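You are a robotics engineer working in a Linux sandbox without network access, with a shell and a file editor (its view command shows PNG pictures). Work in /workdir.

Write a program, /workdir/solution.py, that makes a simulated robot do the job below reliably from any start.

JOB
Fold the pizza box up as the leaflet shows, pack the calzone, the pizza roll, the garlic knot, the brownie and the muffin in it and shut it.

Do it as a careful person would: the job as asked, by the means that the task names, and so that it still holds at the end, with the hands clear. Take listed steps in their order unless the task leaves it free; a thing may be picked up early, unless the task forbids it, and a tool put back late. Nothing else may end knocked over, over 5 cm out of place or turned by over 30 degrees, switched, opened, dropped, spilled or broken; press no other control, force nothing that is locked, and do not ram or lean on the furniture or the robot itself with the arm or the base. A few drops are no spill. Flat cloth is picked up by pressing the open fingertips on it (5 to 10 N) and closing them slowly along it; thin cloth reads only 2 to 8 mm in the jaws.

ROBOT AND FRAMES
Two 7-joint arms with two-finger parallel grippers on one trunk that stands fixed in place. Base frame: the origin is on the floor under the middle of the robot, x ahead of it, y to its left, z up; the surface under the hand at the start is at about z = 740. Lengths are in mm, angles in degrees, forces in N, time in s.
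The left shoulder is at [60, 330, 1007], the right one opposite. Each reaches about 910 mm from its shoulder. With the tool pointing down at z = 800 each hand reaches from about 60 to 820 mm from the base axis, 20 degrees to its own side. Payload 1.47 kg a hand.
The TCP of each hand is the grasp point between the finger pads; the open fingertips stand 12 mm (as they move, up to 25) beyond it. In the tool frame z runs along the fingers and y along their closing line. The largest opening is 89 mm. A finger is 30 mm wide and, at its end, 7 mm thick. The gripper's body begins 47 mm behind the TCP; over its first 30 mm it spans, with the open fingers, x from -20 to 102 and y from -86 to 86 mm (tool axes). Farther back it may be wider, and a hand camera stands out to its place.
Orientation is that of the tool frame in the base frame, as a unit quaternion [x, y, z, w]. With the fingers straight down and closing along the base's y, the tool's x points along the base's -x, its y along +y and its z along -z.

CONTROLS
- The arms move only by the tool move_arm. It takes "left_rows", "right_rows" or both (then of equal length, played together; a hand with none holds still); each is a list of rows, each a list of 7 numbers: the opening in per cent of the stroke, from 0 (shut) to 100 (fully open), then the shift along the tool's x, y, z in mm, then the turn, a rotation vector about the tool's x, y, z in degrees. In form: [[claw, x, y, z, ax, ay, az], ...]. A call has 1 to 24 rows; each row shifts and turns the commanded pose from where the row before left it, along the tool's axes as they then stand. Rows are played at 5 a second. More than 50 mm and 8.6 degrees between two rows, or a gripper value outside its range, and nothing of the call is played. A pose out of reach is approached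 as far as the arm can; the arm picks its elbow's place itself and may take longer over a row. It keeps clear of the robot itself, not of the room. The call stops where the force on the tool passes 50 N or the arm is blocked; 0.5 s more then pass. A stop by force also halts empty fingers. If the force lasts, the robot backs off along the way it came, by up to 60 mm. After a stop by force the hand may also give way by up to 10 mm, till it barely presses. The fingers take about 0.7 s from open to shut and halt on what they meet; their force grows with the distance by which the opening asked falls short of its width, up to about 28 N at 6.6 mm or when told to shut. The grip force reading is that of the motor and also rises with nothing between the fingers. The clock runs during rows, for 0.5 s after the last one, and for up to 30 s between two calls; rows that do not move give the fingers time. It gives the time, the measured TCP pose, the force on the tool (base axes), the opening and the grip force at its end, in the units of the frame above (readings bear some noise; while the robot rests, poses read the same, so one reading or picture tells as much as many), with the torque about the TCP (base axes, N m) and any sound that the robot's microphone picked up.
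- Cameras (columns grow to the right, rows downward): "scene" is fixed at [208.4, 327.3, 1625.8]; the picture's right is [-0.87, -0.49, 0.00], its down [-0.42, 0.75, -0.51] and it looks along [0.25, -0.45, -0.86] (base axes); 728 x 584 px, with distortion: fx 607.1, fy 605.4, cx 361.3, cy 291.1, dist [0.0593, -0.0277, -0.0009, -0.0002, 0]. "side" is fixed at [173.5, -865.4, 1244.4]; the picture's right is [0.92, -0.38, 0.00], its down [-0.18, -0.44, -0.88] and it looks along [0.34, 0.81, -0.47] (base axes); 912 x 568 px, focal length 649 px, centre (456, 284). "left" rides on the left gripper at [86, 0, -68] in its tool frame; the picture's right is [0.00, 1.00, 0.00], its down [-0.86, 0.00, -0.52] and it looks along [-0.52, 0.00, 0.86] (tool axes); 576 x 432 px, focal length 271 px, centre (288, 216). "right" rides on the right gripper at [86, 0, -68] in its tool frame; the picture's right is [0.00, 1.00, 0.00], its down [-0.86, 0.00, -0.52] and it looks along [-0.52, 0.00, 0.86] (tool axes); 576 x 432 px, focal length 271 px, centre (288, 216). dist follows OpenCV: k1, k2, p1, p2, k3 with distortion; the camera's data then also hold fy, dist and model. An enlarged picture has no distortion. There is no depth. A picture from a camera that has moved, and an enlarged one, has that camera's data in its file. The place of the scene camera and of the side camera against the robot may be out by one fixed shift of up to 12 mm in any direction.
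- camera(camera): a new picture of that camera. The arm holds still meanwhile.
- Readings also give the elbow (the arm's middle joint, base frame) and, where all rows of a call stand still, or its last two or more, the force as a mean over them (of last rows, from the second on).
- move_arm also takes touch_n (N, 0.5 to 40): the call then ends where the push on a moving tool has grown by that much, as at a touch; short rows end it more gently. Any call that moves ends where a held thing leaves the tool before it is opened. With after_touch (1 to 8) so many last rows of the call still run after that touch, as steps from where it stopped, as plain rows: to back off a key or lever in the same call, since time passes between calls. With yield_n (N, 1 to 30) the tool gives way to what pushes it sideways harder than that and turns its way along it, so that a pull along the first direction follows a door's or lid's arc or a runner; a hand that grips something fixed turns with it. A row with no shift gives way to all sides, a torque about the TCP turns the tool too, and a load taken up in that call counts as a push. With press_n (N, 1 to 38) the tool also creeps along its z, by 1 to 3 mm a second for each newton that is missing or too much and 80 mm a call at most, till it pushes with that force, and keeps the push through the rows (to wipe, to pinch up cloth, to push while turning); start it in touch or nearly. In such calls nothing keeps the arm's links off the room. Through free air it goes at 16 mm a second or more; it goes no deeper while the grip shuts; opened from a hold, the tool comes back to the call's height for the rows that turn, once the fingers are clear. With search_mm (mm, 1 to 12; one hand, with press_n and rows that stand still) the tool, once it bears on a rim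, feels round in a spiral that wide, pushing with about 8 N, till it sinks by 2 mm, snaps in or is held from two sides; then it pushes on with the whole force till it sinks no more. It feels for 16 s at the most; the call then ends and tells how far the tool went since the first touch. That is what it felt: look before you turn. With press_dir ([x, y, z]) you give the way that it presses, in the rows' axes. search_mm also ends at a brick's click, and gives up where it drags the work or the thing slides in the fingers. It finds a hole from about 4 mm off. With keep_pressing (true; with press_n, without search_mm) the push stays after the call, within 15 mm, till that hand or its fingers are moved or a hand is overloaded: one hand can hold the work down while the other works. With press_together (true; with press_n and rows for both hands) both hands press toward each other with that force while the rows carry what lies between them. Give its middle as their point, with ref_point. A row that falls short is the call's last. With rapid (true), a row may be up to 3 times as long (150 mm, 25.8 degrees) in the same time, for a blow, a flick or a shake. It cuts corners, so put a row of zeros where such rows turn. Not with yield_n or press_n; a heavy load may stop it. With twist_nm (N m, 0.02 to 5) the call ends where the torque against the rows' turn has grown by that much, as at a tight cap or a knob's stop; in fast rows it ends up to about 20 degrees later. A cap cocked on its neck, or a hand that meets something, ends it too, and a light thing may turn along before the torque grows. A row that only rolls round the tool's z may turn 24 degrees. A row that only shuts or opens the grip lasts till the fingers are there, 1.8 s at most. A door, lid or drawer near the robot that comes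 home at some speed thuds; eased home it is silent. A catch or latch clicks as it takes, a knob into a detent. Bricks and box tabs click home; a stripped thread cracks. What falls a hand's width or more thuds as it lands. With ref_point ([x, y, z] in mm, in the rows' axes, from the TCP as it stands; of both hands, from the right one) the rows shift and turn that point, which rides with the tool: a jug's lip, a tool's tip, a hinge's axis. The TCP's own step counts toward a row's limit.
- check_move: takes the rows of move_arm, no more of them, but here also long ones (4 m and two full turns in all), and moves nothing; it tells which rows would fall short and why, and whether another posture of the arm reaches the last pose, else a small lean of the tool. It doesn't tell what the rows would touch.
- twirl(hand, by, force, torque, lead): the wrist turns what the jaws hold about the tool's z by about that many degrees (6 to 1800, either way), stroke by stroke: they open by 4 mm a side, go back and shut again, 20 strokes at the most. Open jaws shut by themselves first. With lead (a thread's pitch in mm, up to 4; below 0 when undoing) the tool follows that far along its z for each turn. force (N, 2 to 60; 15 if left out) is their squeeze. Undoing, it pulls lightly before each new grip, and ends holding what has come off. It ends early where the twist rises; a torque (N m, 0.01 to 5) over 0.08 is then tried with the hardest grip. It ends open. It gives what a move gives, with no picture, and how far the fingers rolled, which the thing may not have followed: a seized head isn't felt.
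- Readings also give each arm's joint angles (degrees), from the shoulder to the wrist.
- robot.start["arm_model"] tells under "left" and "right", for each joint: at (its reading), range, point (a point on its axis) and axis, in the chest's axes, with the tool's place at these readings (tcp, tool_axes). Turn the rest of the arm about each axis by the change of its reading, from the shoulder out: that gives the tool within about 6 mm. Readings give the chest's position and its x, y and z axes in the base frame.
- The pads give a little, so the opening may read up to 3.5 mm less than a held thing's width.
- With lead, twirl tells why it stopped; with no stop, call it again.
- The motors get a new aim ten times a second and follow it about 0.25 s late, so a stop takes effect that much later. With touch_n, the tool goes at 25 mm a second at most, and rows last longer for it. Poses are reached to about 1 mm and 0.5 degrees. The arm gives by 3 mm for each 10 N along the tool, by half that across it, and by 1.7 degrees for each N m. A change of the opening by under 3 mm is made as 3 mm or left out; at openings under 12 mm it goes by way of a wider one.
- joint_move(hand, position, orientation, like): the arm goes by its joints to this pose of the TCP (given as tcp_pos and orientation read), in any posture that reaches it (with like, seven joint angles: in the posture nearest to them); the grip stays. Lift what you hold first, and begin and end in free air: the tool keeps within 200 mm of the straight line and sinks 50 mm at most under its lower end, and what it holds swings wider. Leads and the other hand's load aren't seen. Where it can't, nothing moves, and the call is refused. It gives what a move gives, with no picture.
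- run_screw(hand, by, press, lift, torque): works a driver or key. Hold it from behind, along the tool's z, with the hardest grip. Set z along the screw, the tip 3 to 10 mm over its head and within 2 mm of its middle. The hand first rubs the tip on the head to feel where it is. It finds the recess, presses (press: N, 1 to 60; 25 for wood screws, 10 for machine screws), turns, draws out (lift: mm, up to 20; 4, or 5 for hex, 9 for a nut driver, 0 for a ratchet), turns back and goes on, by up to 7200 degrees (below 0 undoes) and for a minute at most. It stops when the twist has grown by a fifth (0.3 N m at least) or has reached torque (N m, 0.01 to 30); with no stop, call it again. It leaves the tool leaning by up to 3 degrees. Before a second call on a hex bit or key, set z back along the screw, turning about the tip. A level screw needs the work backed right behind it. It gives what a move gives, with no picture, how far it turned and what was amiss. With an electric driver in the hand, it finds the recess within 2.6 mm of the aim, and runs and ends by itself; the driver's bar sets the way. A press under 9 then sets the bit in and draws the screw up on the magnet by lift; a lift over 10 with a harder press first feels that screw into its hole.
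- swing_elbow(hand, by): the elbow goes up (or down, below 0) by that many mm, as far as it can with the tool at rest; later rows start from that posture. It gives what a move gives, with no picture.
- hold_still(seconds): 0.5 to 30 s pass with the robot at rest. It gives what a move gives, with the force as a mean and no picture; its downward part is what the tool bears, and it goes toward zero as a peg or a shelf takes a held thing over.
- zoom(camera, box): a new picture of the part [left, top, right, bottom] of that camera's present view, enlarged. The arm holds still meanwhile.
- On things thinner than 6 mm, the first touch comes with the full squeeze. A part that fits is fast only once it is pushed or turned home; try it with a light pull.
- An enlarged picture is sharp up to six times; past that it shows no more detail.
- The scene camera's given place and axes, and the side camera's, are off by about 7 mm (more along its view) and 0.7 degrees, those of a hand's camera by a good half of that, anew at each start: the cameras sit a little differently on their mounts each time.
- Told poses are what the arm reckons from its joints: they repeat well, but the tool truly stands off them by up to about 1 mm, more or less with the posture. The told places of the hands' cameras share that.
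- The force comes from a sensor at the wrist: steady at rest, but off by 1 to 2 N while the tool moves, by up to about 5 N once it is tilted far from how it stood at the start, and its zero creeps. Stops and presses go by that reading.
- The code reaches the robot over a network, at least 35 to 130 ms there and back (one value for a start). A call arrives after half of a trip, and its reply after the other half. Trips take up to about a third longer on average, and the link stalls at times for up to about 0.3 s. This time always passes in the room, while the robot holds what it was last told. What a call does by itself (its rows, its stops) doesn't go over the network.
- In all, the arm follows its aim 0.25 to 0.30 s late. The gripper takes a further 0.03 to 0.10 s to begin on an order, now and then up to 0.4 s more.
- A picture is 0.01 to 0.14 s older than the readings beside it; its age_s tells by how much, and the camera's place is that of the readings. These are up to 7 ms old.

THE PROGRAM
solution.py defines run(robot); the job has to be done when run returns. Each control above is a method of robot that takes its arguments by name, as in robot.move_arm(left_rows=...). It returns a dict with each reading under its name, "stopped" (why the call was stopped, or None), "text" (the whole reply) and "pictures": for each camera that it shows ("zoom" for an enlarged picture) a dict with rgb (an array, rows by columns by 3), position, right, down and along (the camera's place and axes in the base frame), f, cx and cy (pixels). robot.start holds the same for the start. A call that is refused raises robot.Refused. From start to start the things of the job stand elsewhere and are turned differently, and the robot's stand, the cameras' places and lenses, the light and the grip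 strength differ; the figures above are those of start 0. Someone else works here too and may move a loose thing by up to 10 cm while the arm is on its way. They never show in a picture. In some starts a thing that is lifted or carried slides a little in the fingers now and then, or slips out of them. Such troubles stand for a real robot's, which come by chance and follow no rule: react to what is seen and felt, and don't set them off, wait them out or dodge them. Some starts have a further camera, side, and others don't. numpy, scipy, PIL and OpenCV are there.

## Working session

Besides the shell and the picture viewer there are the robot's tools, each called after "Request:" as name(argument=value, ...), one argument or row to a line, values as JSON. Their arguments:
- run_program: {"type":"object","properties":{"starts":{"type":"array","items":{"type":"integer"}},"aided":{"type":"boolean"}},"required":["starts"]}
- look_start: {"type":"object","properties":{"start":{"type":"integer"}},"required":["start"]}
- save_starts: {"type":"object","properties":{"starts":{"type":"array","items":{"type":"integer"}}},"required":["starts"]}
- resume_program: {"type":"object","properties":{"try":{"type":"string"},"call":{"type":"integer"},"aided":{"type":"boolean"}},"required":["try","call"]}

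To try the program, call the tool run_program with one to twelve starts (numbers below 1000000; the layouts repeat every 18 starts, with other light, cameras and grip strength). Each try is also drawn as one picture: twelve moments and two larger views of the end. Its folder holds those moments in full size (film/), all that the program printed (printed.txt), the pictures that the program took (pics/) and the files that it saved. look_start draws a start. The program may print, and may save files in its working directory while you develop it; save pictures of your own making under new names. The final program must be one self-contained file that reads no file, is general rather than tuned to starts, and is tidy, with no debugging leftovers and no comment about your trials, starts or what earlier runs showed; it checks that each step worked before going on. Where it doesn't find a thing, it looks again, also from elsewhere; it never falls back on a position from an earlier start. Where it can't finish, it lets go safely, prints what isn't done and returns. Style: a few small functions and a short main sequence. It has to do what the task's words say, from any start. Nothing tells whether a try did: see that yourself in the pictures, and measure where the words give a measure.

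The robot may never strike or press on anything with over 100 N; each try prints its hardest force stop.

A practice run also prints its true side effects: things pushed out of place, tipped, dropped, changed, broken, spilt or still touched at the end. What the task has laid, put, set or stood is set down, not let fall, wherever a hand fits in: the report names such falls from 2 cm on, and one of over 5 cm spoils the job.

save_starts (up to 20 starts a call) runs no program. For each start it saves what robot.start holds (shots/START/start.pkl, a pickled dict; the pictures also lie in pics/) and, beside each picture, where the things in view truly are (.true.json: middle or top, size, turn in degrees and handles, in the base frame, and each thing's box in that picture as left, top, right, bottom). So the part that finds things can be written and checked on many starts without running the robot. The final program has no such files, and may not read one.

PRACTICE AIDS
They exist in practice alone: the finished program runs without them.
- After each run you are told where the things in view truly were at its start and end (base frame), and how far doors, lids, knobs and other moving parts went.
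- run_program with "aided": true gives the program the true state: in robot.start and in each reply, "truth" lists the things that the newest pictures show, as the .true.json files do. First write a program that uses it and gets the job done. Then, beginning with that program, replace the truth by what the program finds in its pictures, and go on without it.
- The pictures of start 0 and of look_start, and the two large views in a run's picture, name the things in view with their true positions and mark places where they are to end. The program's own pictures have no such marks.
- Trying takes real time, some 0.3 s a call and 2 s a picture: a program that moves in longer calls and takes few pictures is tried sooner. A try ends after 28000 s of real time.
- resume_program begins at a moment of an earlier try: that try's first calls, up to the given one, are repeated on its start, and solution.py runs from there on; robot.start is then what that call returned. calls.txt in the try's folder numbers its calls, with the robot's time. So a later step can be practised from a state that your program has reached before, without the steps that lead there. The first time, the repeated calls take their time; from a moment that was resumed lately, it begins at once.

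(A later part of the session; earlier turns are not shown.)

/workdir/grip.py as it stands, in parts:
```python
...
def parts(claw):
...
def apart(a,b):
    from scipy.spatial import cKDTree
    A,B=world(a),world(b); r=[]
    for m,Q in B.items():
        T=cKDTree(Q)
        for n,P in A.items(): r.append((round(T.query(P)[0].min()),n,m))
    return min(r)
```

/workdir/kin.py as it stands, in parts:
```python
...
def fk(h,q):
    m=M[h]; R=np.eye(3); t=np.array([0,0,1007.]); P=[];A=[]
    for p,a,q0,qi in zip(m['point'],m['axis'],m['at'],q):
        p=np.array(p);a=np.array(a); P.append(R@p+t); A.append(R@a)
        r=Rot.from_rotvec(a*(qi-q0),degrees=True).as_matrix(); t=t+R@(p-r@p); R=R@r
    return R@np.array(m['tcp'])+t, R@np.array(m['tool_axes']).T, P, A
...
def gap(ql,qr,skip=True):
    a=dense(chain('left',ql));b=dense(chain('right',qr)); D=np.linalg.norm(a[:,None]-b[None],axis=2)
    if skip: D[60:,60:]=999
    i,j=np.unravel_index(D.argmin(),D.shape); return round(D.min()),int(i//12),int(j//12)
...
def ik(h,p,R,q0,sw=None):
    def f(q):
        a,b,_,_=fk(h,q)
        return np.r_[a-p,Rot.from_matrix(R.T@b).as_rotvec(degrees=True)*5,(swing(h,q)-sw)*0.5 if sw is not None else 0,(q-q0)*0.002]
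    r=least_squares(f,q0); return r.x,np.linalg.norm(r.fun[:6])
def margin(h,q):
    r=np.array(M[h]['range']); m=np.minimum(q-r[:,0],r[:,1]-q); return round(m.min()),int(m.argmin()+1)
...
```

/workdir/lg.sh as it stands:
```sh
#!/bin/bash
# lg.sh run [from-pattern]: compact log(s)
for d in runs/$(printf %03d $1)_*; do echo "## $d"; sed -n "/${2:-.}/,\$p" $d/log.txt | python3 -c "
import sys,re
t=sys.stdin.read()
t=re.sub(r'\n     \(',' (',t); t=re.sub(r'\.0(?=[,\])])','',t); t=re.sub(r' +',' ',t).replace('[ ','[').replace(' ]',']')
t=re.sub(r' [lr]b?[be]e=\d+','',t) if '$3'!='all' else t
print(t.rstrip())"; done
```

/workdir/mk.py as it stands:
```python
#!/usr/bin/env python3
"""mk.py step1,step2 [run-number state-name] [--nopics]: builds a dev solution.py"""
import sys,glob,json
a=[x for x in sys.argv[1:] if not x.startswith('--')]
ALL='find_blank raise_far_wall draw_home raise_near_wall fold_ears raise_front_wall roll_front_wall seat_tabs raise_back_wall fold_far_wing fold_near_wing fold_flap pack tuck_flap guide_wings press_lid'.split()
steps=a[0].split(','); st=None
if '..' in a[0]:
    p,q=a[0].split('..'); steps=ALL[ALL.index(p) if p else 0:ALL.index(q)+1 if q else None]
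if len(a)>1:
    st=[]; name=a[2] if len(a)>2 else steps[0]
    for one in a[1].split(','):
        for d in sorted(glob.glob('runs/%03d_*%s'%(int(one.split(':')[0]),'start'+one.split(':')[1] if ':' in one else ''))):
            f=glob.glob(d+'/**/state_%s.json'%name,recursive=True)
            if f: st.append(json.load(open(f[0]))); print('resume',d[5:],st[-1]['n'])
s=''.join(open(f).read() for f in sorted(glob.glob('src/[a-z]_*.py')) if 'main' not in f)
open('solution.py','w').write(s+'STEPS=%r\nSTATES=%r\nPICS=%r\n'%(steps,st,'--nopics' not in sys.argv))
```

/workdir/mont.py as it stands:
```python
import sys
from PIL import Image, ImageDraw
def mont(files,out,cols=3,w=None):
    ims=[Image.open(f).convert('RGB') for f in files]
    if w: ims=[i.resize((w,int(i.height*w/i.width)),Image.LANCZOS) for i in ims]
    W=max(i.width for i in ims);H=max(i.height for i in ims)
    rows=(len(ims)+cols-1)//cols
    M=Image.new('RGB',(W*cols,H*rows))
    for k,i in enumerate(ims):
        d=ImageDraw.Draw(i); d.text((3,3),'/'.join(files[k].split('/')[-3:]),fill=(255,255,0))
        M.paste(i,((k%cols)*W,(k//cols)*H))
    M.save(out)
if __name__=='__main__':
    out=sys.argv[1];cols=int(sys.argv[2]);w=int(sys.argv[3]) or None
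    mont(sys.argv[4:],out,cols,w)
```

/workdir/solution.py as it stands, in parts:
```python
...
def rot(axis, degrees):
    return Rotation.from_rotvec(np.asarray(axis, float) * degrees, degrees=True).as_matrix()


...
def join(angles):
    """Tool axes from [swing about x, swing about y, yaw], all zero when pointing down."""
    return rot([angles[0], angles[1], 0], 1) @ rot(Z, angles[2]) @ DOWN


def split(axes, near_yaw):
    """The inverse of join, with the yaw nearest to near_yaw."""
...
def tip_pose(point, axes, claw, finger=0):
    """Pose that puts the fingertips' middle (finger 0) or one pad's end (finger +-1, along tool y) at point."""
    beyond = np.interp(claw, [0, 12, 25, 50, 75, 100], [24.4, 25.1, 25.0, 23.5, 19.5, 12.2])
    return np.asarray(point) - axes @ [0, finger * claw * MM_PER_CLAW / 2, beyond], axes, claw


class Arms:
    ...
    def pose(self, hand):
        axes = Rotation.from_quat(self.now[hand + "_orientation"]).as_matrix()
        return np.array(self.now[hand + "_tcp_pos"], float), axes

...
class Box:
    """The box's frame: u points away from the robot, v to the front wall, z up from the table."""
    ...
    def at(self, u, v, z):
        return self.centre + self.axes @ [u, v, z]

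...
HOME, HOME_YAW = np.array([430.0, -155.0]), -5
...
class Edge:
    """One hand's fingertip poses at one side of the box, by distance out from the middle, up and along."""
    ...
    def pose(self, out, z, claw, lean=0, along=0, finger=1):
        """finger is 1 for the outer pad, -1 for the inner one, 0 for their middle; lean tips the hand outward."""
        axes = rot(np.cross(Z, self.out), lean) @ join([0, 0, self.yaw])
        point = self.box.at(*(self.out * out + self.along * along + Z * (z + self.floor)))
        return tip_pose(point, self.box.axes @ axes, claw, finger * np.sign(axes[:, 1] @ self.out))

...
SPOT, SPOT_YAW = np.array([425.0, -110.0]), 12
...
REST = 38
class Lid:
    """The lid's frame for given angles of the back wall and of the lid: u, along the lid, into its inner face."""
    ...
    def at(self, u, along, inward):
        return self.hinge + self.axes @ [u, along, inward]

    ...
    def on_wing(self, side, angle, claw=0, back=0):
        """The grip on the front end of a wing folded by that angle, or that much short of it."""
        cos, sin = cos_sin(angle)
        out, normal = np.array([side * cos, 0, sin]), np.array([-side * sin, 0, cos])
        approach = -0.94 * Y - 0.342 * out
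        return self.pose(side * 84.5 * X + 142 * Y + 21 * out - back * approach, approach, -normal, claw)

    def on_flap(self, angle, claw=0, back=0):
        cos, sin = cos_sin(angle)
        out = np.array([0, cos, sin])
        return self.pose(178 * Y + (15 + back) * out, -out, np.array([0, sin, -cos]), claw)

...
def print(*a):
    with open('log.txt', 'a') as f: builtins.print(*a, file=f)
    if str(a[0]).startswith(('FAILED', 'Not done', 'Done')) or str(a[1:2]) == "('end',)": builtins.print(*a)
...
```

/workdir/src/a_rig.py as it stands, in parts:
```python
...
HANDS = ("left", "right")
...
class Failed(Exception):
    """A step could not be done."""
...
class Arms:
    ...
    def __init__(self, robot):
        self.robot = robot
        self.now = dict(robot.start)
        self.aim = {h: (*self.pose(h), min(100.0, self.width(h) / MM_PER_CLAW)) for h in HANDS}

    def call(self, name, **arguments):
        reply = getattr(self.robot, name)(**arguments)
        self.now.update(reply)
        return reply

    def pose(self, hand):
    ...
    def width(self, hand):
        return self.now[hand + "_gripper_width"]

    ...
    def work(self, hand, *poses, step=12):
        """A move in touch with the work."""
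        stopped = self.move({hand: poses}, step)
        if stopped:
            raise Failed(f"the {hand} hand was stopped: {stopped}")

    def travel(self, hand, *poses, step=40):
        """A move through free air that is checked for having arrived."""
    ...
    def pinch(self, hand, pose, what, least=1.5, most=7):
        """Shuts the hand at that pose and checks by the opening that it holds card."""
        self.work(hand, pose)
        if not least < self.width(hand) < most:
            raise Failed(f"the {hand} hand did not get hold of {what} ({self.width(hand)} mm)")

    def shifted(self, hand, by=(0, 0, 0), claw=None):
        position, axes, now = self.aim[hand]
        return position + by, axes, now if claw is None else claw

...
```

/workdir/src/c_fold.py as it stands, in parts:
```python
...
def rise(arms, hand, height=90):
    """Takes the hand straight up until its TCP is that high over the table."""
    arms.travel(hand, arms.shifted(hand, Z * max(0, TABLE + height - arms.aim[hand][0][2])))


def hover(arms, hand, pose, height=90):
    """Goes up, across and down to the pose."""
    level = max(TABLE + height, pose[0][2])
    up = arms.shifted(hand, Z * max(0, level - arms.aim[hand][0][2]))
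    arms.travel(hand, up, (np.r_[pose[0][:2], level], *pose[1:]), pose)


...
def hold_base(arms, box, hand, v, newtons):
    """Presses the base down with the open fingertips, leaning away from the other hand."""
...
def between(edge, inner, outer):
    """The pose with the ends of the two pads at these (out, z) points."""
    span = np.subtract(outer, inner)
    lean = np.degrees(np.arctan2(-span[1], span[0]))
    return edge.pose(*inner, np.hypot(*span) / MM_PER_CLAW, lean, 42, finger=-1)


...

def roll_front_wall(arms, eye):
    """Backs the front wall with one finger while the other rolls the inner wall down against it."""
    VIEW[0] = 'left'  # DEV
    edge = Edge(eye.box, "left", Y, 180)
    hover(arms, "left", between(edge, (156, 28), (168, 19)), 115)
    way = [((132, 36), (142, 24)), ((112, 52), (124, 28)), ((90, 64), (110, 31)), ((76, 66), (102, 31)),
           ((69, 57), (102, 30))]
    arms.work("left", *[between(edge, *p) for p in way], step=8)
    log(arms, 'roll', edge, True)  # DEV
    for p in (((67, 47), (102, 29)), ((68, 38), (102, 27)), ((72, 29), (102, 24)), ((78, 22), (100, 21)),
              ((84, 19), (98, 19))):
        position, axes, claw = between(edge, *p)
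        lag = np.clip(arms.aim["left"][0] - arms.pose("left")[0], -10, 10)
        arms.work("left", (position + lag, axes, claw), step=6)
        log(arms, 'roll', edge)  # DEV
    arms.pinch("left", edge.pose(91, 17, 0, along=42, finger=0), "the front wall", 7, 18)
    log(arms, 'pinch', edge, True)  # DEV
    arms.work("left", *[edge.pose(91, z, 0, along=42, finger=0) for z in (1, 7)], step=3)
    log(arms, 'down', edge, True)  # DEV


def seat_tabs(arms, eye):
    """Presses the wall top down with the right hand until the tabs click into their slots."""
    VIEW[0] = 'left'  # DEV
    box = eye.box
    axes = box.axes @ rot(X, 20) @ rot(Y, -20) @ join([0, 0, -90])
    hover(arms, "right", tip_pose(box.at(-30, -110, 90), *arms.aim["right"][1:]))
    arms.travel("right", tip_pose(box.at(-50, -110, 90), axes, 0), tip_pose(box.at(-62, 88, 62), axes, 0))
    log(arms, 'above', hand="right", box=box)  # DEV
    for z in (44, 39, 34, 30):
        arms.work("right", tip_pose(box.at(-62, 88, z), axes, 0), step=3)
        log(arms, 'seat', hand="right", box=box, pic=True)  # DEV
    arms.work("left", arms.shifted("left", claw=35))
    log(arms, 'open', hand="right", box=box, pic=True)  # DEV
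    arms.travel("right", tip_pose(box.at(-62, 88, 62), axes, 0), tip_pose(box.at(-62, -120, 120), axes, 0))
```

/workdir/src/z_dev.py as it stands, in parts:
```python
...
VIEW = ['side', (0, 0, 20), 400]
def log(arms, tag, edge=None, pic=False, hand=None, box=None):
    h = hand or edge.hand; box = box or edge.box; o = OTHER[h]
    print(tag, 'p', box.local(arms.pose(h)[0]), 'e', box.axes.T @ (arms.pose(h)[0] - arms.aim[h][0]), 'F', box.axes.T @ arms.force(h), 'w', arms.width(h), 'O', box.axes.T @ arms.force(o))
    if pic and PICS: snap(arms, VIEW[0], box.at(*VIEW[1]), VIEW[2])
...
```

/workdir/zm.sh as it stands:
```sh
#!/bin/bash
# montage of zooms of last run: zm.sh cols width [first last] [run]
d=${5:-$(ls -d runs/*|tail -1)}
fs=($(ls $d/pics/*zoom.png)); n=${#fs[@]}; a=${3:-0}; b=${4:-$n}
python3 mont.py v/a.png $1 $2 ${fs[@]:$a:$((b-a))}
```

```bash
cd /workdir; cat > k2.py <<'E'
from kin import *
import grip
from solution import *
import builtins; print=builtins.print
np.set_printoptions(precision=0)
QL=np.array([60,30,0,90,0,60,20.]);QR=np.array([-46,59,74,118,-67,63,153.])
b=Box(HOME,HOME_YAW); e=Edge(b,'left',Y,180)
L=e.pose(91,7,0,along=52,finger=0)
ql,el=ik('left',*L[:2],QL,0); print(ql,el)
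W=np.array([(0,-45,70,15,0,-270),(0,-120,80,5,0,-270),(0,-120,80,5,0,-90),(-65,-60,75,5,0,-90),(-62,88,62,25,-10,-90)],float)
for a,c in zip(W,W[1:]):
  for w in np.linspace(a,c,5)[1:]:
    p,(lv,lu,yaw)=w[:3],w[3:]
    R=tip_pose(b.at(*p),b.axes@rot(X,lv)@rot(Y,lu)@join([0,0,yaw]),0)
    q0=QR.copy(); q0[6]=-137+20-yaw
    qr,er=ik('right',*R[:2],q0,10)
    print(w,f"{gap(ql,qr)} {margin('right',qr)} q4={qr[3]:.0f}",grip.apart(L,R))
E
python3 k2.py
```

```text
[43. 37. -0. 99.  0. 44. 38.] 3.9082486903115235e-05
[   0.  -64.   72.   12.    0. -270.] (202, 4, 6) (31, 4) q4=150 (75, 'body', 'box')
[   0.  -82.   75.   10.    0. -270.] (213, 4, 6) (31, 4) q4=150 (89, 'body', 'box')
[   0. -101.   78.    8.    0. -270.] (223, 4, 5) (31, 4) q4=150 (102, 'body', 'box')
[   0. -120.   80.    5.    0. -270.] (233, 4, 5) (31, 4) q4=150 (116, 'body', 'box')
[   0. -120.   80.    5.    0. -225.] (233, 4, 5) (31, 4) q4=150 (104, 'body', 'body')
[   0. -120.   80.    5.    0. -180.] (234, 4, 5) (31, 4) q4=150 (114, 'body', 'body')
[   0. -120.   80.    5.    0. -135.] (233, 4, 5) (31, 4) q4=150 (71, 'body', 'cam')
[   0. -120.   80.    5.    0.  -90.] (233, 4, 5) (31, 4) q4=150 (57, 'body', 'cam')
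[ -16. -105.   79.    5.    0.  -90.] (223, 4, 5) (29, 4) q4=152 (43, 'body', 'cam')
[-32. -90.  78.   5.   0. -90.] (215, 4, 5) (26, 4) q4=155 (36, 'body', 'cam')
[-49. -75.  76.   5.   0. -90.] (209, 4, 5) (24, 4) q4=157 (42, 'body', 'cam')
[-65. -60.  75.   5.   0. -90.] (205, 4, 5) (22, 4) q4=159 (49, 'box', 'cam')
[-64. -23.  72.  10.  -2. -90.] (193, 4, 5) (21, 4) q4=160 (43, 'box', 'cam')
[-64.  14.  68.  15.  -5. -90.] (181, 4, 6) (20, 4) q4=161 (39, 'body', 'body')
[-63.  51.  65.  20.  -8. -90.] (170, 4, 6) (19, 4) q4=162 (29, 'box', 'body')
[-62.  88.  62.  25. -10. -90.] (160, 4, 6) (21, 4) q4=160 (23, 'box', 'body')
```

```bash
cd /workdir; python3 - <<'E'
s=open('src/c_fold.py').read()
a=s.index('def seat_tabs')
s=s[:a]+'''def seat_tabs(arms, eye):
    """Presses the wall top down with the right hand until the tabs click into their slots."""
    def tips(u, v, z, back=5, near=0):
        return tip_pose(box.at(u, v, z), box.axes @ rot(X, back) @ rot(Y, -near) @ join([0, 0, -90]), 0)
    VIEW[0] = 'left'  # DEV
    box = eye.box
    hover(arms, "right", tip_pose(box.at(0, -120, 80), box.axes @ join([5, 0, -270]), 0))
    arms.travel("right", tips(0, -120, 80), tips(-60, -60, 75), tips(-62, 88, 62, 25, 8))
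    log(arms, 'above', hand="right", box=box)  # DEV
    for z in (44, 39, 34, 30):
        arms.work("right", tips(-62, 88, z, 25, 8), step=3)
        log(arms, 'seat', hand="right", box=box, pic=True)  # DEV
    arms.work("left", arms.shifted("left", claw=35))
    log(arms, 'open', hand="right", box=box, pic=True)  # DEV
    arms.travel("right", tips(-62, 88, 62, 25, 8), tips(-60, -60, 75), tips(0, -160, 100))
'''
s=s.replace('along=42','along=52').replace('lean, 42, finger=-1','lean, 52, finger=-1')
open('src/c_fold.py','w').write(s)
E
./mk.py roll_front_wall..seat_tabs 56
```

```text
resume 056_start22 124
```

Request:
resume_program(
  try="056_start22",
  call=124,
  aided=true,
)

```text
start 22: the program ran to its end; ended at 252 s after 29 calls; force stops 0; side effects: none; picture: runs/061_start22/film.png
truly, at the start (base frame, mm): pizza box middle [351.0, -175.0, 741.0], turned -179.0 degrees; calzone middle [315.0, 192.0, 764.0], turned -89.0 degrees; pizza box inside top [351.0, -176.0, 743.0], turned -179.0 degrees; pizza roll middle [417.0, 196.0, 763.0], turned -89.0 degrees; garlic knot middle [519.0, 197.0, 763.0], turned -89.0 degrees; brownie middle [367.0, 123.0, 763.0], turned -89.0 degrees; muffin middle [469.0, 125.0, 766.0], turned -89.0 degrees; pizza box left front ear middle [459.0, -54.0, 741.0], turned to -0.0 degrees (shut 90.0, open 0.0); pizza box left side middle [462.0, -172.0, 741.0], turned to 0.0 degrees (shut 90.0, open 0.0); pizza box front wall middle [349.0, -59.0, 741.0], turned to -0.0 degrees (shut 90.0, open 0.0); pizza box wall top middle [348.0, -34.0, 741.0], turned to 0.0 degrees (shut 90.0, open 0.0); pizza box inner wall middle [348.0, -9.0, 741.0], turned to 0.0 degrees (shut 90.0, open 0.0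); pizza box right front ear middle [238.0, -59.0, 741.0], turned to -0.0 degrees (shut 90.0, open 0.0); bread board middle [417.0, 160.0, 746.0], turned -89.0 degrees; pizza box left back ear middle [464.0, -287.0, 741.0], turned to 0.0 degrees (shut 90.0, open 0.0); pizza box right side middle [240.0, -177.0, 741.0], turned to 0.0 degrees (shut 90.0, open 0.0)
truly, at the end (base frame, mm): pizza box middle [428.0, -160.0, 742.0], turned 175.0 degrees; calzone middle [315.0, 192.0, 764.0], turned -89.0 degrees; pizza box inside top [428.0, -162.0, 743.0], turned 175.0 degrees; pizza roll middle [417.0, 196.0, 763.0], turned -89.0 degrees; garlic knot middle [519.0, 197.0, 763.0], turned -89.0 degrees; brownie middle [367.0, 123.0, 763.0], turned -89.0 degrees; muffin middle [469.0, 125.0, 766.0], turned -89.0 degrees; pizza box left front ear middle [498.0, -75.0, 763.0], turned to 89.5 degrees (shut 90.0, open 0.0); pizza box front wall middle [436.0, -66.0, 763.0], turned to 89.3 degrees (shut 90.0, open 0.0); pizza box inner wall middle [435.0, -73.0, 764.0], turned to 90.3 degrees (shut 90.0, open 0.0); pizza box wall top middle [436.0, -70.0, 785.0], turned to 88.8 degrees (shut 90.0, open 0.0); pizza box left side middle [517.0, -168.0, 763.0], turned to 89.1 degrees (shut 90.0, open 0.0); pizza box right front ear middle [374.0, -65.0, 763.0], turned to 89.5 degrees (shut 90.0, open 0.0); pizza box back wall middle [418.0, -276.0, 742.0], turned to -0.1 degrees (shut 90.0, open 0.0); pizza box left back ear middle [485.0, -260.0, 763.0], turned to 80.6 degrees (shut 90.0, open 0.0); pizza box lid middle [409.0, -386.0, 741.0], turned to 0.1 degrees (shut 90.0, open 0.0)
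truly, parts that move: pizza box left front ear turns from 90 (shut) to 0 (open) degrees: -0 at the start, -0 to 94.6 on the way, 89.5 at the end; pizza box left side turns from 90 (shut) to 0 (open) degrees: 0 at the start, 0 to 89.1 on the way, 89.1 at the end; pizza box front wall turns from 90 (shut) to 0 (open) degrees: -0 at the start, -0 to 90.6 on the way, 89.3 at the end; pizza box wall top turns from 90 (shut) to 0 (open) degrees: 0 at the start, 0 to 90.4 on the way, 88.8 at the end; pizza box inner wall turns from 90 (shut) to 0 (open) degrees: 0 at the start, 0 to 123.5 on the way, 90.3 at the end; pizza box right front ear turns from 90 (shut) to 0 (open) degrees: -0 at the start, -0 to 94.5 on the way, 89.5 at the end; pizza box left back ear turns from 90 (shut) to 0 (open) degrees: 0 at the start, 0 to 80.7 on the way, 80.6 at the end; pizza box right side turns from 90 (shut) to 0 (open) degrees: 0 at the start, 0 to 89.1 on the way, 89.1 at the end
== end call 153 t 252.3
```

```bash
cd /workdir; ./lg.sh 61 | cut -c1-200; ./zm.sh 4 400
```

```text
## runs/061_start22
state 124 [430.6183214438985, -159.7641974585754, -4.869130237225696]
== roll_front_wall call 124 t 214.7
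roll p [51.8 101.4 61.9] e [-0.2 1. 0.1] F [-0.4 1.6 -0.5] w 42.0 O [-0.1 -1.6 15.7] ([431, -158, 741], 176, 0) lfe=86 wt=20 iw=71 fw=78 rs=77 ls=76 rfe=86
STOPPED stopped in row 2 (left hand): the held thing left the tool; the commanded pose is now the measured one
roll p [53. 93.3 61.5] e [0.7 -1.1 2.4] F [-0.3 -0.5 4.1] w 40.0 O [0.6 -0.7 2.7]
roll p [53. 87.9 62.4] e [1.7 -5.7 9.4] F [-0.7 -2.8 12.3] w 37.6 O [0.9 -0. 2.9]
roll p [51. 93.2 44.6] e [0.7 -3.5 3.4] F [-0. -2.1 4.8] w 31.2 O [0.2 0.2 3.1]
roll p [50.5 90.9 45.5] e [-0.8 -2.7 2.4] F [-1.8 -1.5 5.3] w 25.2 O [0.4 1.2 2.9]
roll p [52. 90.9 45.1] e [-0.8 -2.8 3.5] F [-3.5 -0.6 7.2] w 21.6 O [0.5 1.2 3.1]
pinch p [52.8 91.9 44.3] e [0.8 0.9 2.9] F [-1.7 3.3 6.9] w 15.6 O [0.2 0.1 3.2] ([431, -155, 741], 176, 0) lfe=90 wt=41 iw=124 fw=90 ls=87 rs=87 rfe=90
down p [55.5 93.3 33.] e [3.5 2.3 1.6] F [3.1 3. 4.1] w 9.2 O [-0.4 -1.5 3.6] ([431, -157, 741], 175, 0) lfe=90 iw=121 fw=91 wt=58 ls=87 rs=87 rfe=90
 after ([431, -157, 741], 175, 0) lfe=90 iw=121 fw=91 wt=58 ls=87 rs=87 rfe=90
== seat_tabs call 138 t 233.7
above p [-66.5 77.6 83.7] e [-1.1 -0.2 -0.2] F [0. -0.1 0.2] w 0.0 O [-0.3 0.1 5.2]
seat p [-66.3 77.8 71.3] e [-0.9 0. 5.4] F [-1.3 -1.6 11.9] w 0.0 O [-0.2 -0. 4.6] ([428, -161, 742], 175, 0) lfe=90 rfe=90 iw=119 fw=91 wt=60 rs=88 ls=88
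seat p [-66.3 78. 70.9] e [-0.9 0.2 10.] F [-1.5 -1.1 21.1] w 0.0 O [-0.1 -0. 4.2] ([428, -161, 742], 175, 1) lfe=90 rfe=90 iw=118 fw=90 wt=61 rs=88 ls=88
seat p [-66.2 78.2 70.6] e [-0.8 0.4 14.7] F [-2.1 -2.6 28.9] w 0.0 O [0.2 0.1 4.] ([428, -161, 743], 175, 1) lfe=90 rfe=90 iw=118 fw=90 wt=62 rs=88 ls=88
seat p [-66.2 78.4 70.3] e [-0.8 0.6 18.4] F [-2.8 -4.4 36.7] w 0.0 O [0.5 0.1 3.6] ([428, -160, 743], 175, 1) lfe=90 rfe=90 iw=116 fw=90 wt=64 rs=88 ls=88
SOUND ['heard: click, click']
open p [-66.1 78.2 67.6] e [-0.7 0.4 15.7] F [-2.3 -3.9 31.9] w 0.0 O [0.1 -0.3 0.3] ([428, -160, 743], 175, 1) lfe=90 rfe=90 fw=90 iw=90 wt=90 rs=89 ls=89
 after ([428, -160, 742], 175, 0) lfe=90 fw=89 iw=90 wt=89 ls=89 rfe=90
== end call 153 t 252.3
```

```bash
cd /workdir; python3 - <<'E'
s=open('src/c_fold.py').read()
a=s.index('def roll_front_wall')
s=s[:a]+'''def roll_inner_wall(arms, edge):
    """Backs the front wall with one finger while the other rolls the inner wall down, and pinches the two."""
    VIEW[0] = 'left'  # DEV
    hover(arms, "left", between(edge, (156, 28), (168, 19)), 115)
    way = [((132, 36), (142, 24)), ((112, 52), (124, 28)), ((90, 64), (110, 31)), ((76, 66), (102, 31)),
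           ((69, 57), (102, 30))]
    arms.work("left", *[between(edge, *p) for p in way], step=8)
    log(arms, 'roll', edge, True)  # DEV
    for p in (((67, 47), (102, 29)), ((68, 38), (102, 27)), ((72, 29), (102, 24)), ((78, 22), (100, 21))):
        position, axes, claw = between(edge, *p)
        lag = np.clip(arms.aim["left"][0] - arms.pose("left")[0], -10, 10)
        arms.work("left", (position + lag, axes, claw), step=6)
        log(arms, 'roll', edge)  # DEV
    arms.work("left", edge.pose(91, 17, 16, 0, 52, 0), edge.pose(91, 17, 0, 0, 52, 0))
    log(arms, 'pinch', edge, True)  # DEV
    arms.work("left", edge.pose(91, 1, 0, 0, 52, 0), edge.pose(91, 7, 0, 0, 52, 0), step=3)
    log(arms, 'down', edge, True)  # DEV
    return arms.width("left") > 7


def seat_tabs(arms, box):
    """Presses on the wall top with the right hand while the left one eases its pinch."""
    def tips(u, v, z, back=5, near=0):
        return tip_pose(box.at(u, v, z), box.axes @ rot(X, back) @ rot(Y, -near) @ join([0, 0, -90]), 0)
    hover(arms, "right", tip_pose(box.at(0, -120, 80), box.axes @ join([5, 0, -270]), 0))
    arms.travel("right", tips(0, -120, 80), tips(-60, -60, 75), tips(-62, 88, 62, 25, 8))
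    arms.work("right", tips(-62, 88, 50, 25, 8), tips(-62, 88, 32, 25, 8), step=4)
    log(arms, 'seat', hand="right", box=box, pic=True)  # DEV
    arms.work("left", *[arms.shifted("left", claw=11)] * 4)
    log(arms, 'ease', hand="right", box=box, pic=True)  # DEV
    arms.work("left", arms.shifted("left", claw=30))
    log(arms, 'open', hand="right", box=box, pic=True)  # DEV
    arms.travel("right", tips(-62, 88, 62, 25, 8), tips(-60, -60, 75), tips(0, -170, 100))


def lock_front_wall(arms, eye):
    clicks = arms.clicks
    for _ in range(3):
        if roll_inner_wall(arms, Edge(eye.box, "left", Y, 180)):
            seat_tabs(arms, eye.box)
        if arms.clicks > clicks:
            return
        arms.work("left", arms.shifted("left", claw=70))
        rise(arms, "left", 130)
        hold_base(arms, eye.box, "right", -45, 14)
    raise Failed("the tabs did not click into their slots")
'''
open('src/c_fold.py','w').write(s)
s=open('src/a_rig.py').read()
s=s.replace('''        self.now = dict(robot.start)
''','''        self.now, self.clicks = dict(robot.start), 0
''')
s=s.replace('''        self.now.update(reply)
''','''        self.now.update(reply)
        self.clicks += bool(re.search("heard:.*click", reply["text"]))
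''')
s=s.replace('''            at = int((re.findall(r"row (\\d+)", stopped) or [1])[0])
            self.aim.update({h: (*self.pose(h), parts.get(h, [self.aim[h]] * 25)[at][2]) for h in HANDS})
            if carrying or "left the tool" not in stopped:
                return stopped
            begin += max(0, at - 2)
''','''            at = int((re.findall(r"row (\\d+)", stopped) or [1])[0])
            ends.update({h: [self.aim[h]] * (len(ends[next(iter(ways))])) for h in HANDS if h not in ends})
            self.aim.update({h: (*self.pose(h), ends[h][begin + at][2]) for h in HANDS})
            if carrying or "left the tool" not in stopped:
                return stopped
            begin += max(0, at - 2)
''')
open('src/a_rig.py','w').write(s)
s=open('mk.py').read().replace('roll_front_wall seat_tabs','lock_front_wall'); open('mk.py','w').write(s)
E
sed -n '/    def move/,/return None/p' src/a_rig.py; grep -n "STOPPED" runs/049*/log.txt | head
```

```text
    def move(self, ways, step=30, turn=8, carrying=False, **options):
        """Plays one way (a list of poses) per hand; returns why it was stopped, or None."""
        ends, begin = self.row_ends(ways, step, turn), 0
        while begin < len(ends[next(iter(ways))]) - 1:
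            parts = {h: [self.aim[h], *poses[begin + 1:begin + 25]] for h, poses in ends.items()}
            rows = {h + "_rows": [row(a, b) for a, b in zip(p, p[1:])] for h, p in parts.items()}
            stopped = self.call("move_arm", **rows, **options)["stopped"]
            self.aim.update({h: poses[-1] for h, poses in parts.items()})
            if not stopped:
                begin += 24
                continue
            at = int((re.findall(r"row (\d+)", stopped) or [1])[0])
            ends.update({h: [self.aim[h]] * (len(ends[next(iter(ways))])) for h in HANDS if h not in ends})
            self.aim.update({h: (*self.pose(h), ends[h][begin + at][2]) for h in HANDS})
            if carrying or "left the tool" not in stopped:
                return stopped
            begin += max(0, at - 2)
        return None
```

```bash
cd /workdir; ./mk.py lock_front_wall..fold_flap 56 roll_front_wall
```

```text
resume 056_start22 124
```

Request:
resume_program(
  try="056_start22",
  call=124,
  aided=true,
)

```text
start 22: the program ran to its end; ended at 266 s after 34 calls; force stops 0; side effects: pizza box front is still touched; pizza box inner is still touched; picture: runs/062_start22/film.png
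truly, at the start (base frame, mm): pizza box middle [351.0, -175.0, 741.0], turned -179.0 degrees; calzone middle [315.0, 192.0, 764.0], turned -89.0 degrees; pizza box inside top [351.0, -176.0, 743.0], turned -179.0 degrees; pizza roll middle [417.0, 196.0, 763.0], turned -89.0 degrees; garlic knot middle [519.0, 197.0, 763.0], turned -89.0 degrees; brownie middle [367.0, 123.0, 763.0], turned -89.0 degrees; muffin middle [469.0, 125.0, 766.0], turned -89.0 degrees; pizza box left front ear middle [459.0, -54.0, 741.0], turned to -0.0 degrees (shut 90.0, open 0.0); pizza box left side middle [462.0, -172.0, 741.0], turned to 0.0 degrees (shut 90.0, open 0.0); pizza box front wall middle [349.0, -59.0, 741.0], turned to -0.0 degrees (shut 90.0, open 0.0); pizza box wall top middle [348.0, -34.0, 741.0], turned to 0.0 degrees (shut 90.0, open 0.0); pizza box inner wall middle [348.0, -9.0, 741.0], turned to 0.0 degrees (shut 90.0, open 0.0); pizza box right front ear middle [238.0, -59.0, 741.0], turned to -0.0 degrees (shut 90.0, open 0.0); bread board middle [417.0, 160.0, 746.0], turned -89.0 degrees; pizza box left back ear middle [464.0, -287.0, 741.0], turned to 0.0 degrees (shut 90.0, open 0.0); pizza box right side middle [240.0, -177.0, 741.0], turned to 0.0 degrees (shut 90.0, open 0.0)
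truly, at the end (base frame, mm): pizza box middle [429.0, -164.0, 742.0], turned 175.0 degrees; calzone middle [315.0, 192.0, 764.0], turned -89.0 degrees; pizza box inside top [429.0, -166.0, 743.0], turned 175.0 degrees; pizza roll middle [417.0, 196.0, 763.0], turned -89.0 degrees; brownie middle [367.0, 123.0, 763.0], turned -89.0 degrees; muffin middle [469.0, 125.0, 766.0], turned -89.0 degrees; pizza box inner wall middle [437.0, -77.0, 764.0], turned to 92.7 degrees (shut 90.0, open 0.0); pizza box front wall middle [437.0, -71.0, 763.0], turned to 89.7 degrees (shut 90.0, open 0.0); pizza box wall top middle [437.0, -74.0, 785.0], turned to 88.0 degrees (shut 90.0, open 0.0); pizza box left front ear middle [499.0, -80.0, 764.0], turned to 89.6 degrees (shut 90.0, open 0.0); pizza box right side middle [340.0, -157.0, 763.0], turned to 89.1 degrees (shut 90.0, open 0.0); pizza box left side middle [518.0, -172.0, 763.0], turned to 89.1 degrees (shut 90.0, open 0.0); pizza box right back ear middle [355.0, -253.0, 763.0], turned to 81.0 degrees (shut 90.0, open 0.0); pizza box left back ear middle [485.0, -265.0, 763.0], turned to 80.7 degrees (shut 90.0, open 0.0); pizza box back wall middle [419.0, -280.0, 742.0], turned to 0.0 degrees (shut 90.0, open 0.0); bread board middle [417.0, 160.0, 746.0], turned -89.0 degrees
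truly, parts that move: pizza box left front ear turns from 90 (shut) to 0 (open) degrees: -0 at the start, -0 to 94.4 on the way, 89.6 at the end; pizza box left side turns from 90 (shut) to 0 (open) degrees: 0 at the start, 0 to 89.1 on the way, 89.1 at the end; pizza box front wall turns from 90 (shut) to 0 (open) degrees: -0 at the start, -0 to 90.7 on the way, 89.7 at the end; pizza box wall top turns from 90 (shut) to 0 (open) degrees: 0 at the start, 0 to 89 on the way, 88 at the end; pizza box inner wall turns from 90 (shut) to 0 (open) degrees: 0 at the start, 0 to 122.8 on the way, 92.7 at the end; pizza box right front ear turns from 90 (shut) to 0 (open) degrees: -0 at the start, -0 to 94.4 on the way, 89.6 at the end; pizza box left back ear turns from 90 (shut) to 0 (open) degrees: 0 at the start, 0 to 80.7 on the way, 80.7 at the end; pizza box right side turns from 90 (shut) to 0 (open) degrees: 0 at the start, 0 to 89.1 on the way, 89.1 at the end
FAILED raise_back_wall the right hand does not reach [ 638. -419.  929.]
```

```bash
cd /workdir; ./lg.sh 62 | cut -c1-220; ./zm.sh 5 320
```

```text
## runs/062_start22
state 124 [430.6183214438985, -159.7641974585754, -4.869130237225696]
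== lock_front_wall call 124 t 214.7
roll p [51.7 101.1 61.9] e [-0.3 0.7 0.1] F [-0. 1.6 -0.2] w 42.4 O [0. -1.5 15.5] ([431, -158, 741], 176, 0) lfe=86 wt=20 iw=71 fw=78 rs=77 ls=76 rfe=86
STOPPED stopped in row 2 (left hand): the held thing left the tool; the commanded pose is now the measured one
roll p [52.9 93.2 62.4] e [0.5 -1.6 3.3] F [-0.3 -0.6 4.4] w 39.1 O [-0. -2. 16.]
STOPPED stopped in row 2 (left hand): the held thing left the tool; the commanded pose is now the measured one
roll p [52.6 89.9 56.5] e [1.2 -4.1 4.4] F [1.2 -3.3 4.5] w 36.4 O [-0.4 -1.6 17.1]
roll p [52.7 87.7 54.7] e [1.9 -7.5 8.5] F [2.2 -6.4 8.5] w 32.9 O [-0.1 -1.1 16.9]
roll p [52.3 85.3 53.] e [2.3 -12.3 15.] F [-1.1 -8.9 18.] w 28.8 O [0.3 -0.7 16.4]
pinch p [52.3 85.6 49.8] e [0.3 -5.4 8.4] F [-2.6 -2.6 12.] w 25.2 O [0.2 -0.7 16.4] ([431, -158, 741], 175, 0) lfe=89 wt=31 iw=112 fw=89 ls=84 rs=84 rfe=89
down p [54.5 92.1 35.8] e [2.5 1.1 4.4] F [-1.2 5.6 10.] w 9.6 O [0.2 -0.6 16.1] ([431, -158, 741], 175, 0) lfe=90 iw=122 wt=56 fw=91 ls=87 rs=87 rfe=90
seat p [-64.9 78.3 70.5] e [0.5 0.5 16.6] F [-2.8 -3.9 32.6] w 0.0 O [0.9 0.9 6.5] ([430, -161, 743], 175, 1) lfe=90 rfe=90 iw=116 wt=63 fw=90 rs=88 ls=88
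SOUND ['heard: click, click']
ease p [-64.8 78. 68.4] e [0.6 0.3 14.5] F [-2.1 -3.7 29.2] w 0.0 O [-0.3 0.1 0.] ([430, -161, 743], 175, 1) lfe=90 rfe=90 wt=86 iw=95 fw=89 rs=89 ls=89
open p [-64.7 78.1 68.1] e [0.7 0.3 14.2] F [-2. -3.2 29.] w 0.0 O [0. -0.4 -0.2] ([430, -161, 743], 175, 1) lfe=90 rfe=90 wt=89 iw=92 fw=89 rs=89 ls=89
 after ([430, -161, 742], 175, 0) lfe=90 wt=88 iw=91 fw=89 ls=89 rfe=90
== raise_back_wall call 148 t 252.3
 find [428.5 -163.9 -5.2] share 0.67 ('err', array([-1.5, -2.9, -0.2]))
SHORT right [-50.5 16.6 70.2] 19.794066489518883 [-36.2, 73.5, 76.3, 24.1, -19.2, 132.1, -26.6]
SHORT right [-50.5 17.2 66.6] 18.98171887088032 [-36.5, 70.4, 62.5, 27.2, -7.4, 129.9, -29.6]
SHORT right [-50.1 16.1 65.8] 18.718741127306206 [-35.5, 71, 61.8, 25.1, -7, 130.8, -29.6]
FAILED raise_back_wall the right hand does not reach [638. -419. 929.]
 after ([429, -164, 742], 175, 0) iw=93 fw=90 wt=88 rfe=90 lfe=90 rs=89 ls=89
```

```bash
cd /workdir; diff <(sed -n '/^SPOT/,/^def fold_wing/p' src_045/d_lid.py) <(sed -n '/^SPOT/,/^def fold_wing/p' src/d_lid.py); grep -l "raise_back_wall" runs/*/log.txt; for r in $(grep -l "== raise_back_wall" runs/0[34]*/log.txt); do echo $r; grep -A8 "== raise_back_wall" $r | cut -c1-200; done | tail -40
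```

```text
45c45,50
< def raise_back_wall(arms, box):
---
> def take_front_wall(arms, eye):
>     hover(arms, "left", on_front(eye.box, 30), 80)
>     arms.pinch("left", on_front(eye.box), "the front wall", 7, 12)
> 
> 
> def raise_back_wall(arms, eye):
47,49c52,55
<     step_aside(arms, box, "right")
<     hover(arms, "left", on_front(box, 30), 80)
<     arms.work("left", on_front(box))
---
>     step_aside(arms, eye.box, "right")
>     eye.find_box(RIM, -20, 10, 180)
>     take_front_wall(arms, eye)
>     eye.box = Box(SPOT, SPOT_YAW)
56c62
<     arms.work("right", lid.on_wing(1, 0))
---
>     arms.pinch("right", lid.on_wing(1, 0), "the far wing")
runs/062_start22/log.txt
```

```bash
cd /workdir; cat > k3.py <<'E'
from kin import *
import grip
from solution import *
import builtins; print=builtins.print
np.set_printoptions(precision=0)
QR=np.array([-36,60,60,60,-19,100,-26.])
def show(tag,R,sw=40):
    qr,er=ik('right',*R[:2],QR,sw); P=fk('right',qr)[2]
    print(tag,R[0],split(R[1],-120),qr,round(er),margin('right',qr),'wrist',round(np.linalg.norm(P[4]-P[1])))
for spot,yaw in ((SPOT,SPOT_YAW),((400,-100),12),((410,-90),5)):
  print(spot,yaw)
  box=Box(spot,yaw,25); lid=Lid(box,-2.2,-1.4)
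  for back in (90,60,0): show('wing %d'%back,lid.on_wing(1,0,50,back))
  box=Box(spot,yaw)
  for a in (32,61,88): show('lid %d'%a,Lid(box,a).on_wing(1,0))
  show('rolled',Lid(box,88).on_wing(1,105)); show('rest',Lid(box,REST).on_wing(1,60,25,80))
  show('near',Lid(box,REST).on_wing(-1,0,80,90));show('near',Lid(box,REST).on_wing(-1,0));show('near68',Lid(box,68).on_wing(-1,0));show('near68',Lid(box,68).on_wing(-1,105));show('near rest',Lid(box,REST).on_wing(-1,60,25,80))
  show('flap',Lid(box,REST).on_flap(0,80,70));show('flap',Lid(box,15).on_flap(120))
E
python3 k3.py; ls runs | sed -n 25,50p | tr '\n' ' '; grep -n "tilted\|SHORT" runs/03[5-9]*/printed.txt runs/04[0-5]*/printed.txt | cut -c1-200 | head -20
```

```text
[ 425. -110.] 12
wing 90 [ 638. -419.  929.] [  58.   38. -154.] [-34.  78.  43.  23.  13. 128. -22.] 53 (26, 4) wrist 649
wing 60 [ 623. -396.  919.] [  58.   38. -154.] [-32.  79.  42.  23.  14. 128. -22.] 33 (26, 4) wrist 649
wing 0 [ 592. -349.  898.] [  58.   38. -154.] [-34.  75.  42.  39.  14. 122. -24.] 0 (42, 4) wrist 643
lid 32 [ 593. -351.  852.] [  49.   35. -157.] [-37.  70.  43.  51.   4. 110. -25.] 0 (48, 2) wrist 630
lid 61 [ 577. -277.  923.] [  23.   26. -163.] [-40.  48.  57.  78. -11.  94.  -3.] 0 (70, 2) wrist 577
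lid 88 [ 557. -185.  949.] [  -2.   20. -168.] [-27.  43.  63.  80. -28.  97.  23.] 0 (75, 2) wrist 570
rolled [ 515. -165.  950.] [-16.  -9. -63.] [-49.  36.  92. 114. -54.  81. -56.] 0 (67, 4) wrist 457
rest [ 595. -367.  955.] [  31.   17. -103.] [-51.  47.  57.  75.  -7.  94. -74.] 0 (71, 2) wrist 584
near [ 352. -452.  918.] [  53.  -12. -178.] [-140.   39.   94.  138.   11.   71.  -44.] 0 (35, 1) wrist 350
near [ 367. -386.  870.] [  53.  -12. -178.] [-133.   40.   91.  149.   13.   56.  -44.] 0 (32, 4) wrist 299
near68 [ 349. -302.  934.] [  25.  -16. -172.] [-155.   57.  141.  167.   -8.   48.   -7.] 0 (14, 4) wrist 207
near68 [ 380. -268.  945.] [   2.    6. -272.] [-107.   41.  126.  140.  -30.   74.  130.] 0 (41, 4) wrist 341
near rest [ 374. -414.  955.] [  36.   -3. -233.] [-143.   39.  115.  139.   -0.   70.   34.] 0 (32, 1) wrist 347
flap [ 498. -452.  941.] [  51.   11. -168.] [-82.  44.  64.  96.   6.  90. -29.] 0 (74, 2) wrist 522
flap [ 483. -383.  827.] [ -44.   -9. -168.] [-241.  -40.  260.  136.  -85.   87.   56.] 0 (-85, 3) wrist 363
(400, -100) 12
wing 90 [ 613. -409.  929.] [  58.   38. -154.] [-33.  78.  42.  23.  14. 130. -22.] 32 (26, 4) wrist 649
wing 60 [ 598. -386.  919.] [  58.   38. -154.] [-32.  79.  41.  23.  14. 131. -22.] 12 (26, 4) wrist 649
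wing 0 [ 567. -339.  898.] [  58.   38. -154.] [-42.  66.  45.  60.  13. 112. -26.] 0 (52, 2) wrist 616
lid 32 [ 568. -341.  852.] [  49.   35. -157.] [-43.  64.  46.  66.   4. 103. -25.] 0 (54, 2) wrist 603
lid 61 [ 552. -267.  923.] [  23.   26. -163.] [-46.  45.  61.  87. -10.  91.  -1.] 0 (73, 2) wrist 552
lid 88 [ 532. -175.  949.] [  -2.   20. -168.] [-31.  41.  67.  87. -27.  95.  26.] 0 (77, 2) wrist 551
rolled [ 490. -155.  950.] [-16.  -9. -63.] [-52.  36.  96. 117. -53.  81. -54.] 0 (64, 4) wrist 443
rest [ 570. -357.  955.] [  31.   17. -103.] [-58.  44.  62.  84.  -6.  90. -73.] 0 (74, 2) wrist 559
near [ 327. -442.  918.] [  53.  -12. -178.] [-149.   39.   99.  143.   10.   73.  -45.] 0 (26, 1) wrist 329
near [ 342. -376.  870.] [  53.  -12. -178.] [-141.   40.   97.  154.   12.   57.  -45.] 0 (27, 4) wrist 275
near68 [ 324. -292.  934.] [  25.  -16. -172.] [-161.   63.  147.  171.   -5.   51.   -7.] 0 (10, 4) wrist 186
near68 [ 355. -258.  945.] [   2.    6. -272.] [ 69. -44. -49. 144. -28.  75. 132.] 0 (37, 4) wrist 322
near rest [ 349. -404.  955.] [  36.   -3. -233.] [-151.   41.  122.  143.    0.   71.   34.] 0 (24, 1) wrist 325
flap [ 473. -442.  941.] [  51.   11. -168.] [-89.  42.  69. 103.   6.  88. -29.] 0 (76, 2) wrist 496
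flap [ 458. -373.  827.] [ -44.   -9. -168.] [-244.  -40.  264.  140.  -83.   88.   59.] 0 (-89, 3) wrist 343
(410, -90) 5
wing 90 [ 584. -423.  929.] [  63.   31. -161.] [-39.  75.  42.  31.  16. 127. -21.] 0 (34, 4) wrist 647
wing 60 [ 571. -398.  919.] [  63.   31. -161.] [-47.  66.  44.  55.  14. 115. -24.] 0 (52, 2) wrist 624
wing 0 [ 546. -347.  898.] [  63.   31. -161.] [-53.  59.  48.  77.  15. 102. -26.] 0 (59, 2) wrist 579
lid 32 [ 547. -349.  852.] [  53.   28. -164.] [-53.  59.  49.  81.   6.  94. -24.] 0 (59, 2) wrist 567
lid 61 [ 540. -274.  923.] [  26.   23. -170.] [-54.  43.  65.  94.  -9.  85.   4.] 0 (75, 2) wrist 528
lid 88 [ 532. -181.  949.] [   0.   20. -175.] [-34.  40.  68.  88. -26.  93.  32.] 0 (78, 2) wrist 546
rolled [ 493. -156.  950.] [-17.  -7. -70.] [-48.  36.  93. 115. -52.  84. -48.] 0 (66, 4) wrist 453
rest [ 548. -366.  955.] [  33.   13. -110.] [-69.  41.  69.  95.  -5.  84. -69.] 0 (77, 2) wrist 526
near [ 296. -421.  918.] [  51.  -18. -185.] [-168.   41.  112.  153.   12.   70.  -44.] 0 (7, 1) wrist 276
near [ 319. -357.  870.] [  51.  -18. -185.] [-158.   42.  108.  164.   15.   53.  -43.] 0 (17, 1) wrist 223
near68 [ 312. -271.  934.] [  23.  -19. -179.] [-160.   71.  152.  176.   -8.   51.    7.] 0 (5, 4) wrist 160
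near68 [ 346. -242.  945.] [   2.    5. -279.] [ 70. -45. -47. 145. -28.  74. 142.] 0 (33, 7) wrist 316
near rest [ 323. -386.  955.] [  35.   -7. -240.] [-165.   47.  132.  152.    3.   69.   38.] 0 (10, 1) wrist 282
flap [ 440. -438.  941.] [  52.    5. -175.] [-104.   40.   78.  115.    7.   81.  -27.] 0 (66, 4) wrist 450
flap [ 434. -369.  827.] [ -45.   -4. -175.] [-242.  -40.  264.  139.  -78.   91.   65.] 0 (-89, 3) wrist 344
026_start16 027_start16 028_start16 029_start16 030_start16 031_start16 032_start16 033_start16 034_start16 035_start16 036_start16 037_start16 038_start16 039_start16 040_start16 041_start16 042_start16 043_start16 044_start16 045_start16 046_start13 046_start4 046_start8 046_start9 047_start13 047_start4 runs/035_start16/printed.txt:2:tilted p [ -0.6 104.5  32.2] e [-0.6 -0.5 -0.2] F [-0.2  0.3  0.7] w 9.1 O [-0.6  0.4  0.2]
runs/039_start16/printed.txt:13:SHORT left [ 5.4 22.6 95.1] 9.351911194751374 [75.1, 16.4, -1.9, 92.2, -20.9, 65.2, -92.8]
runs/039_start16/printed.txt:14:SHORT left [ 5.5 23.1 95. ] 9.445872053343809 [75.0, 16.3, -1.9, 92.3, -20.9, 65.1, -92.7]
runs/039_start16/printed.txt:15:SHORT left [ 5.5 23.1 95. ] 9.445872053343809 [75.0, 16.3, -1.9, 92.3, -20.9, 65.1, -92.7]
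runs/041_start16/printed.txt:2:SHORT left [ 8.5 41.5 95. ] 16.958566098129648 [74.9, 14.2, -2.8, 94.9, -19.6, 64.6, -86.5]
runs/041_start16/printed.txt:3:SHORT left [ 8.4 42.  94.9] 16.958566098129648 [74.8, 14.1, -2.8, 95.1, -19.6, 64.6, -86.5]
runs/041_start16/printed.txt:4:SHORT left [ 8.4 42.  95. ] 16.958566098129648 [74.8, 14.2, -2.8, 95.1, -19.6, 64.6, -86.5]
runs/042_start16/printed.txt:2:SHORT left [0.6 0.6 3.4] 0.5074588971113076 [81.9, 14.8, -13.5, 118.0, -24.4, 20.5, -87.8]
runs/043_start16/printed.txt:10:SHORT left [19.1 73.4 -0.6] 32.012821109253004 [77.4, -16.1, -24.9, 153.1, -27.0, 20.1, -21.8]
runs/043_start16/printed.txt:11:SHORT left [19.1 73.5 -0.6] 32.097114484661034 [77.3, -16.1, -24.9, 153.2, -27.0, 20.1, -21.8]
runs/043_start16/printed.txt:12:SHORT left [19.1 73.5 -0.6] 32.097114484661034 [77.3, -16.1, -24.9, 153.2, -27.0, 20.1, -21.8]
runs/044_start16/printed.txt:17:SHORT left [ 63.3 243.3  -6.5] 105.51711217587959 [47.6, -24.5, -18.0, 154.1, -7.8, 44.3, 10.6]
runs/044_start16/printed.txt:18:SHORT left [ 62.7 244.3  -6.5] 105.51711217587959 [47.5, -24.7, -18.1, 154.3, -7.8, 44.4, 10.6]
runs/044_start16/printed.txt:19:SHORT left [ 62.7 244.3  -6.5] 105.55000985956285 [47.5, -24.7, -18.1, 154.3, -7.8, 44.4, 10.6]
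```

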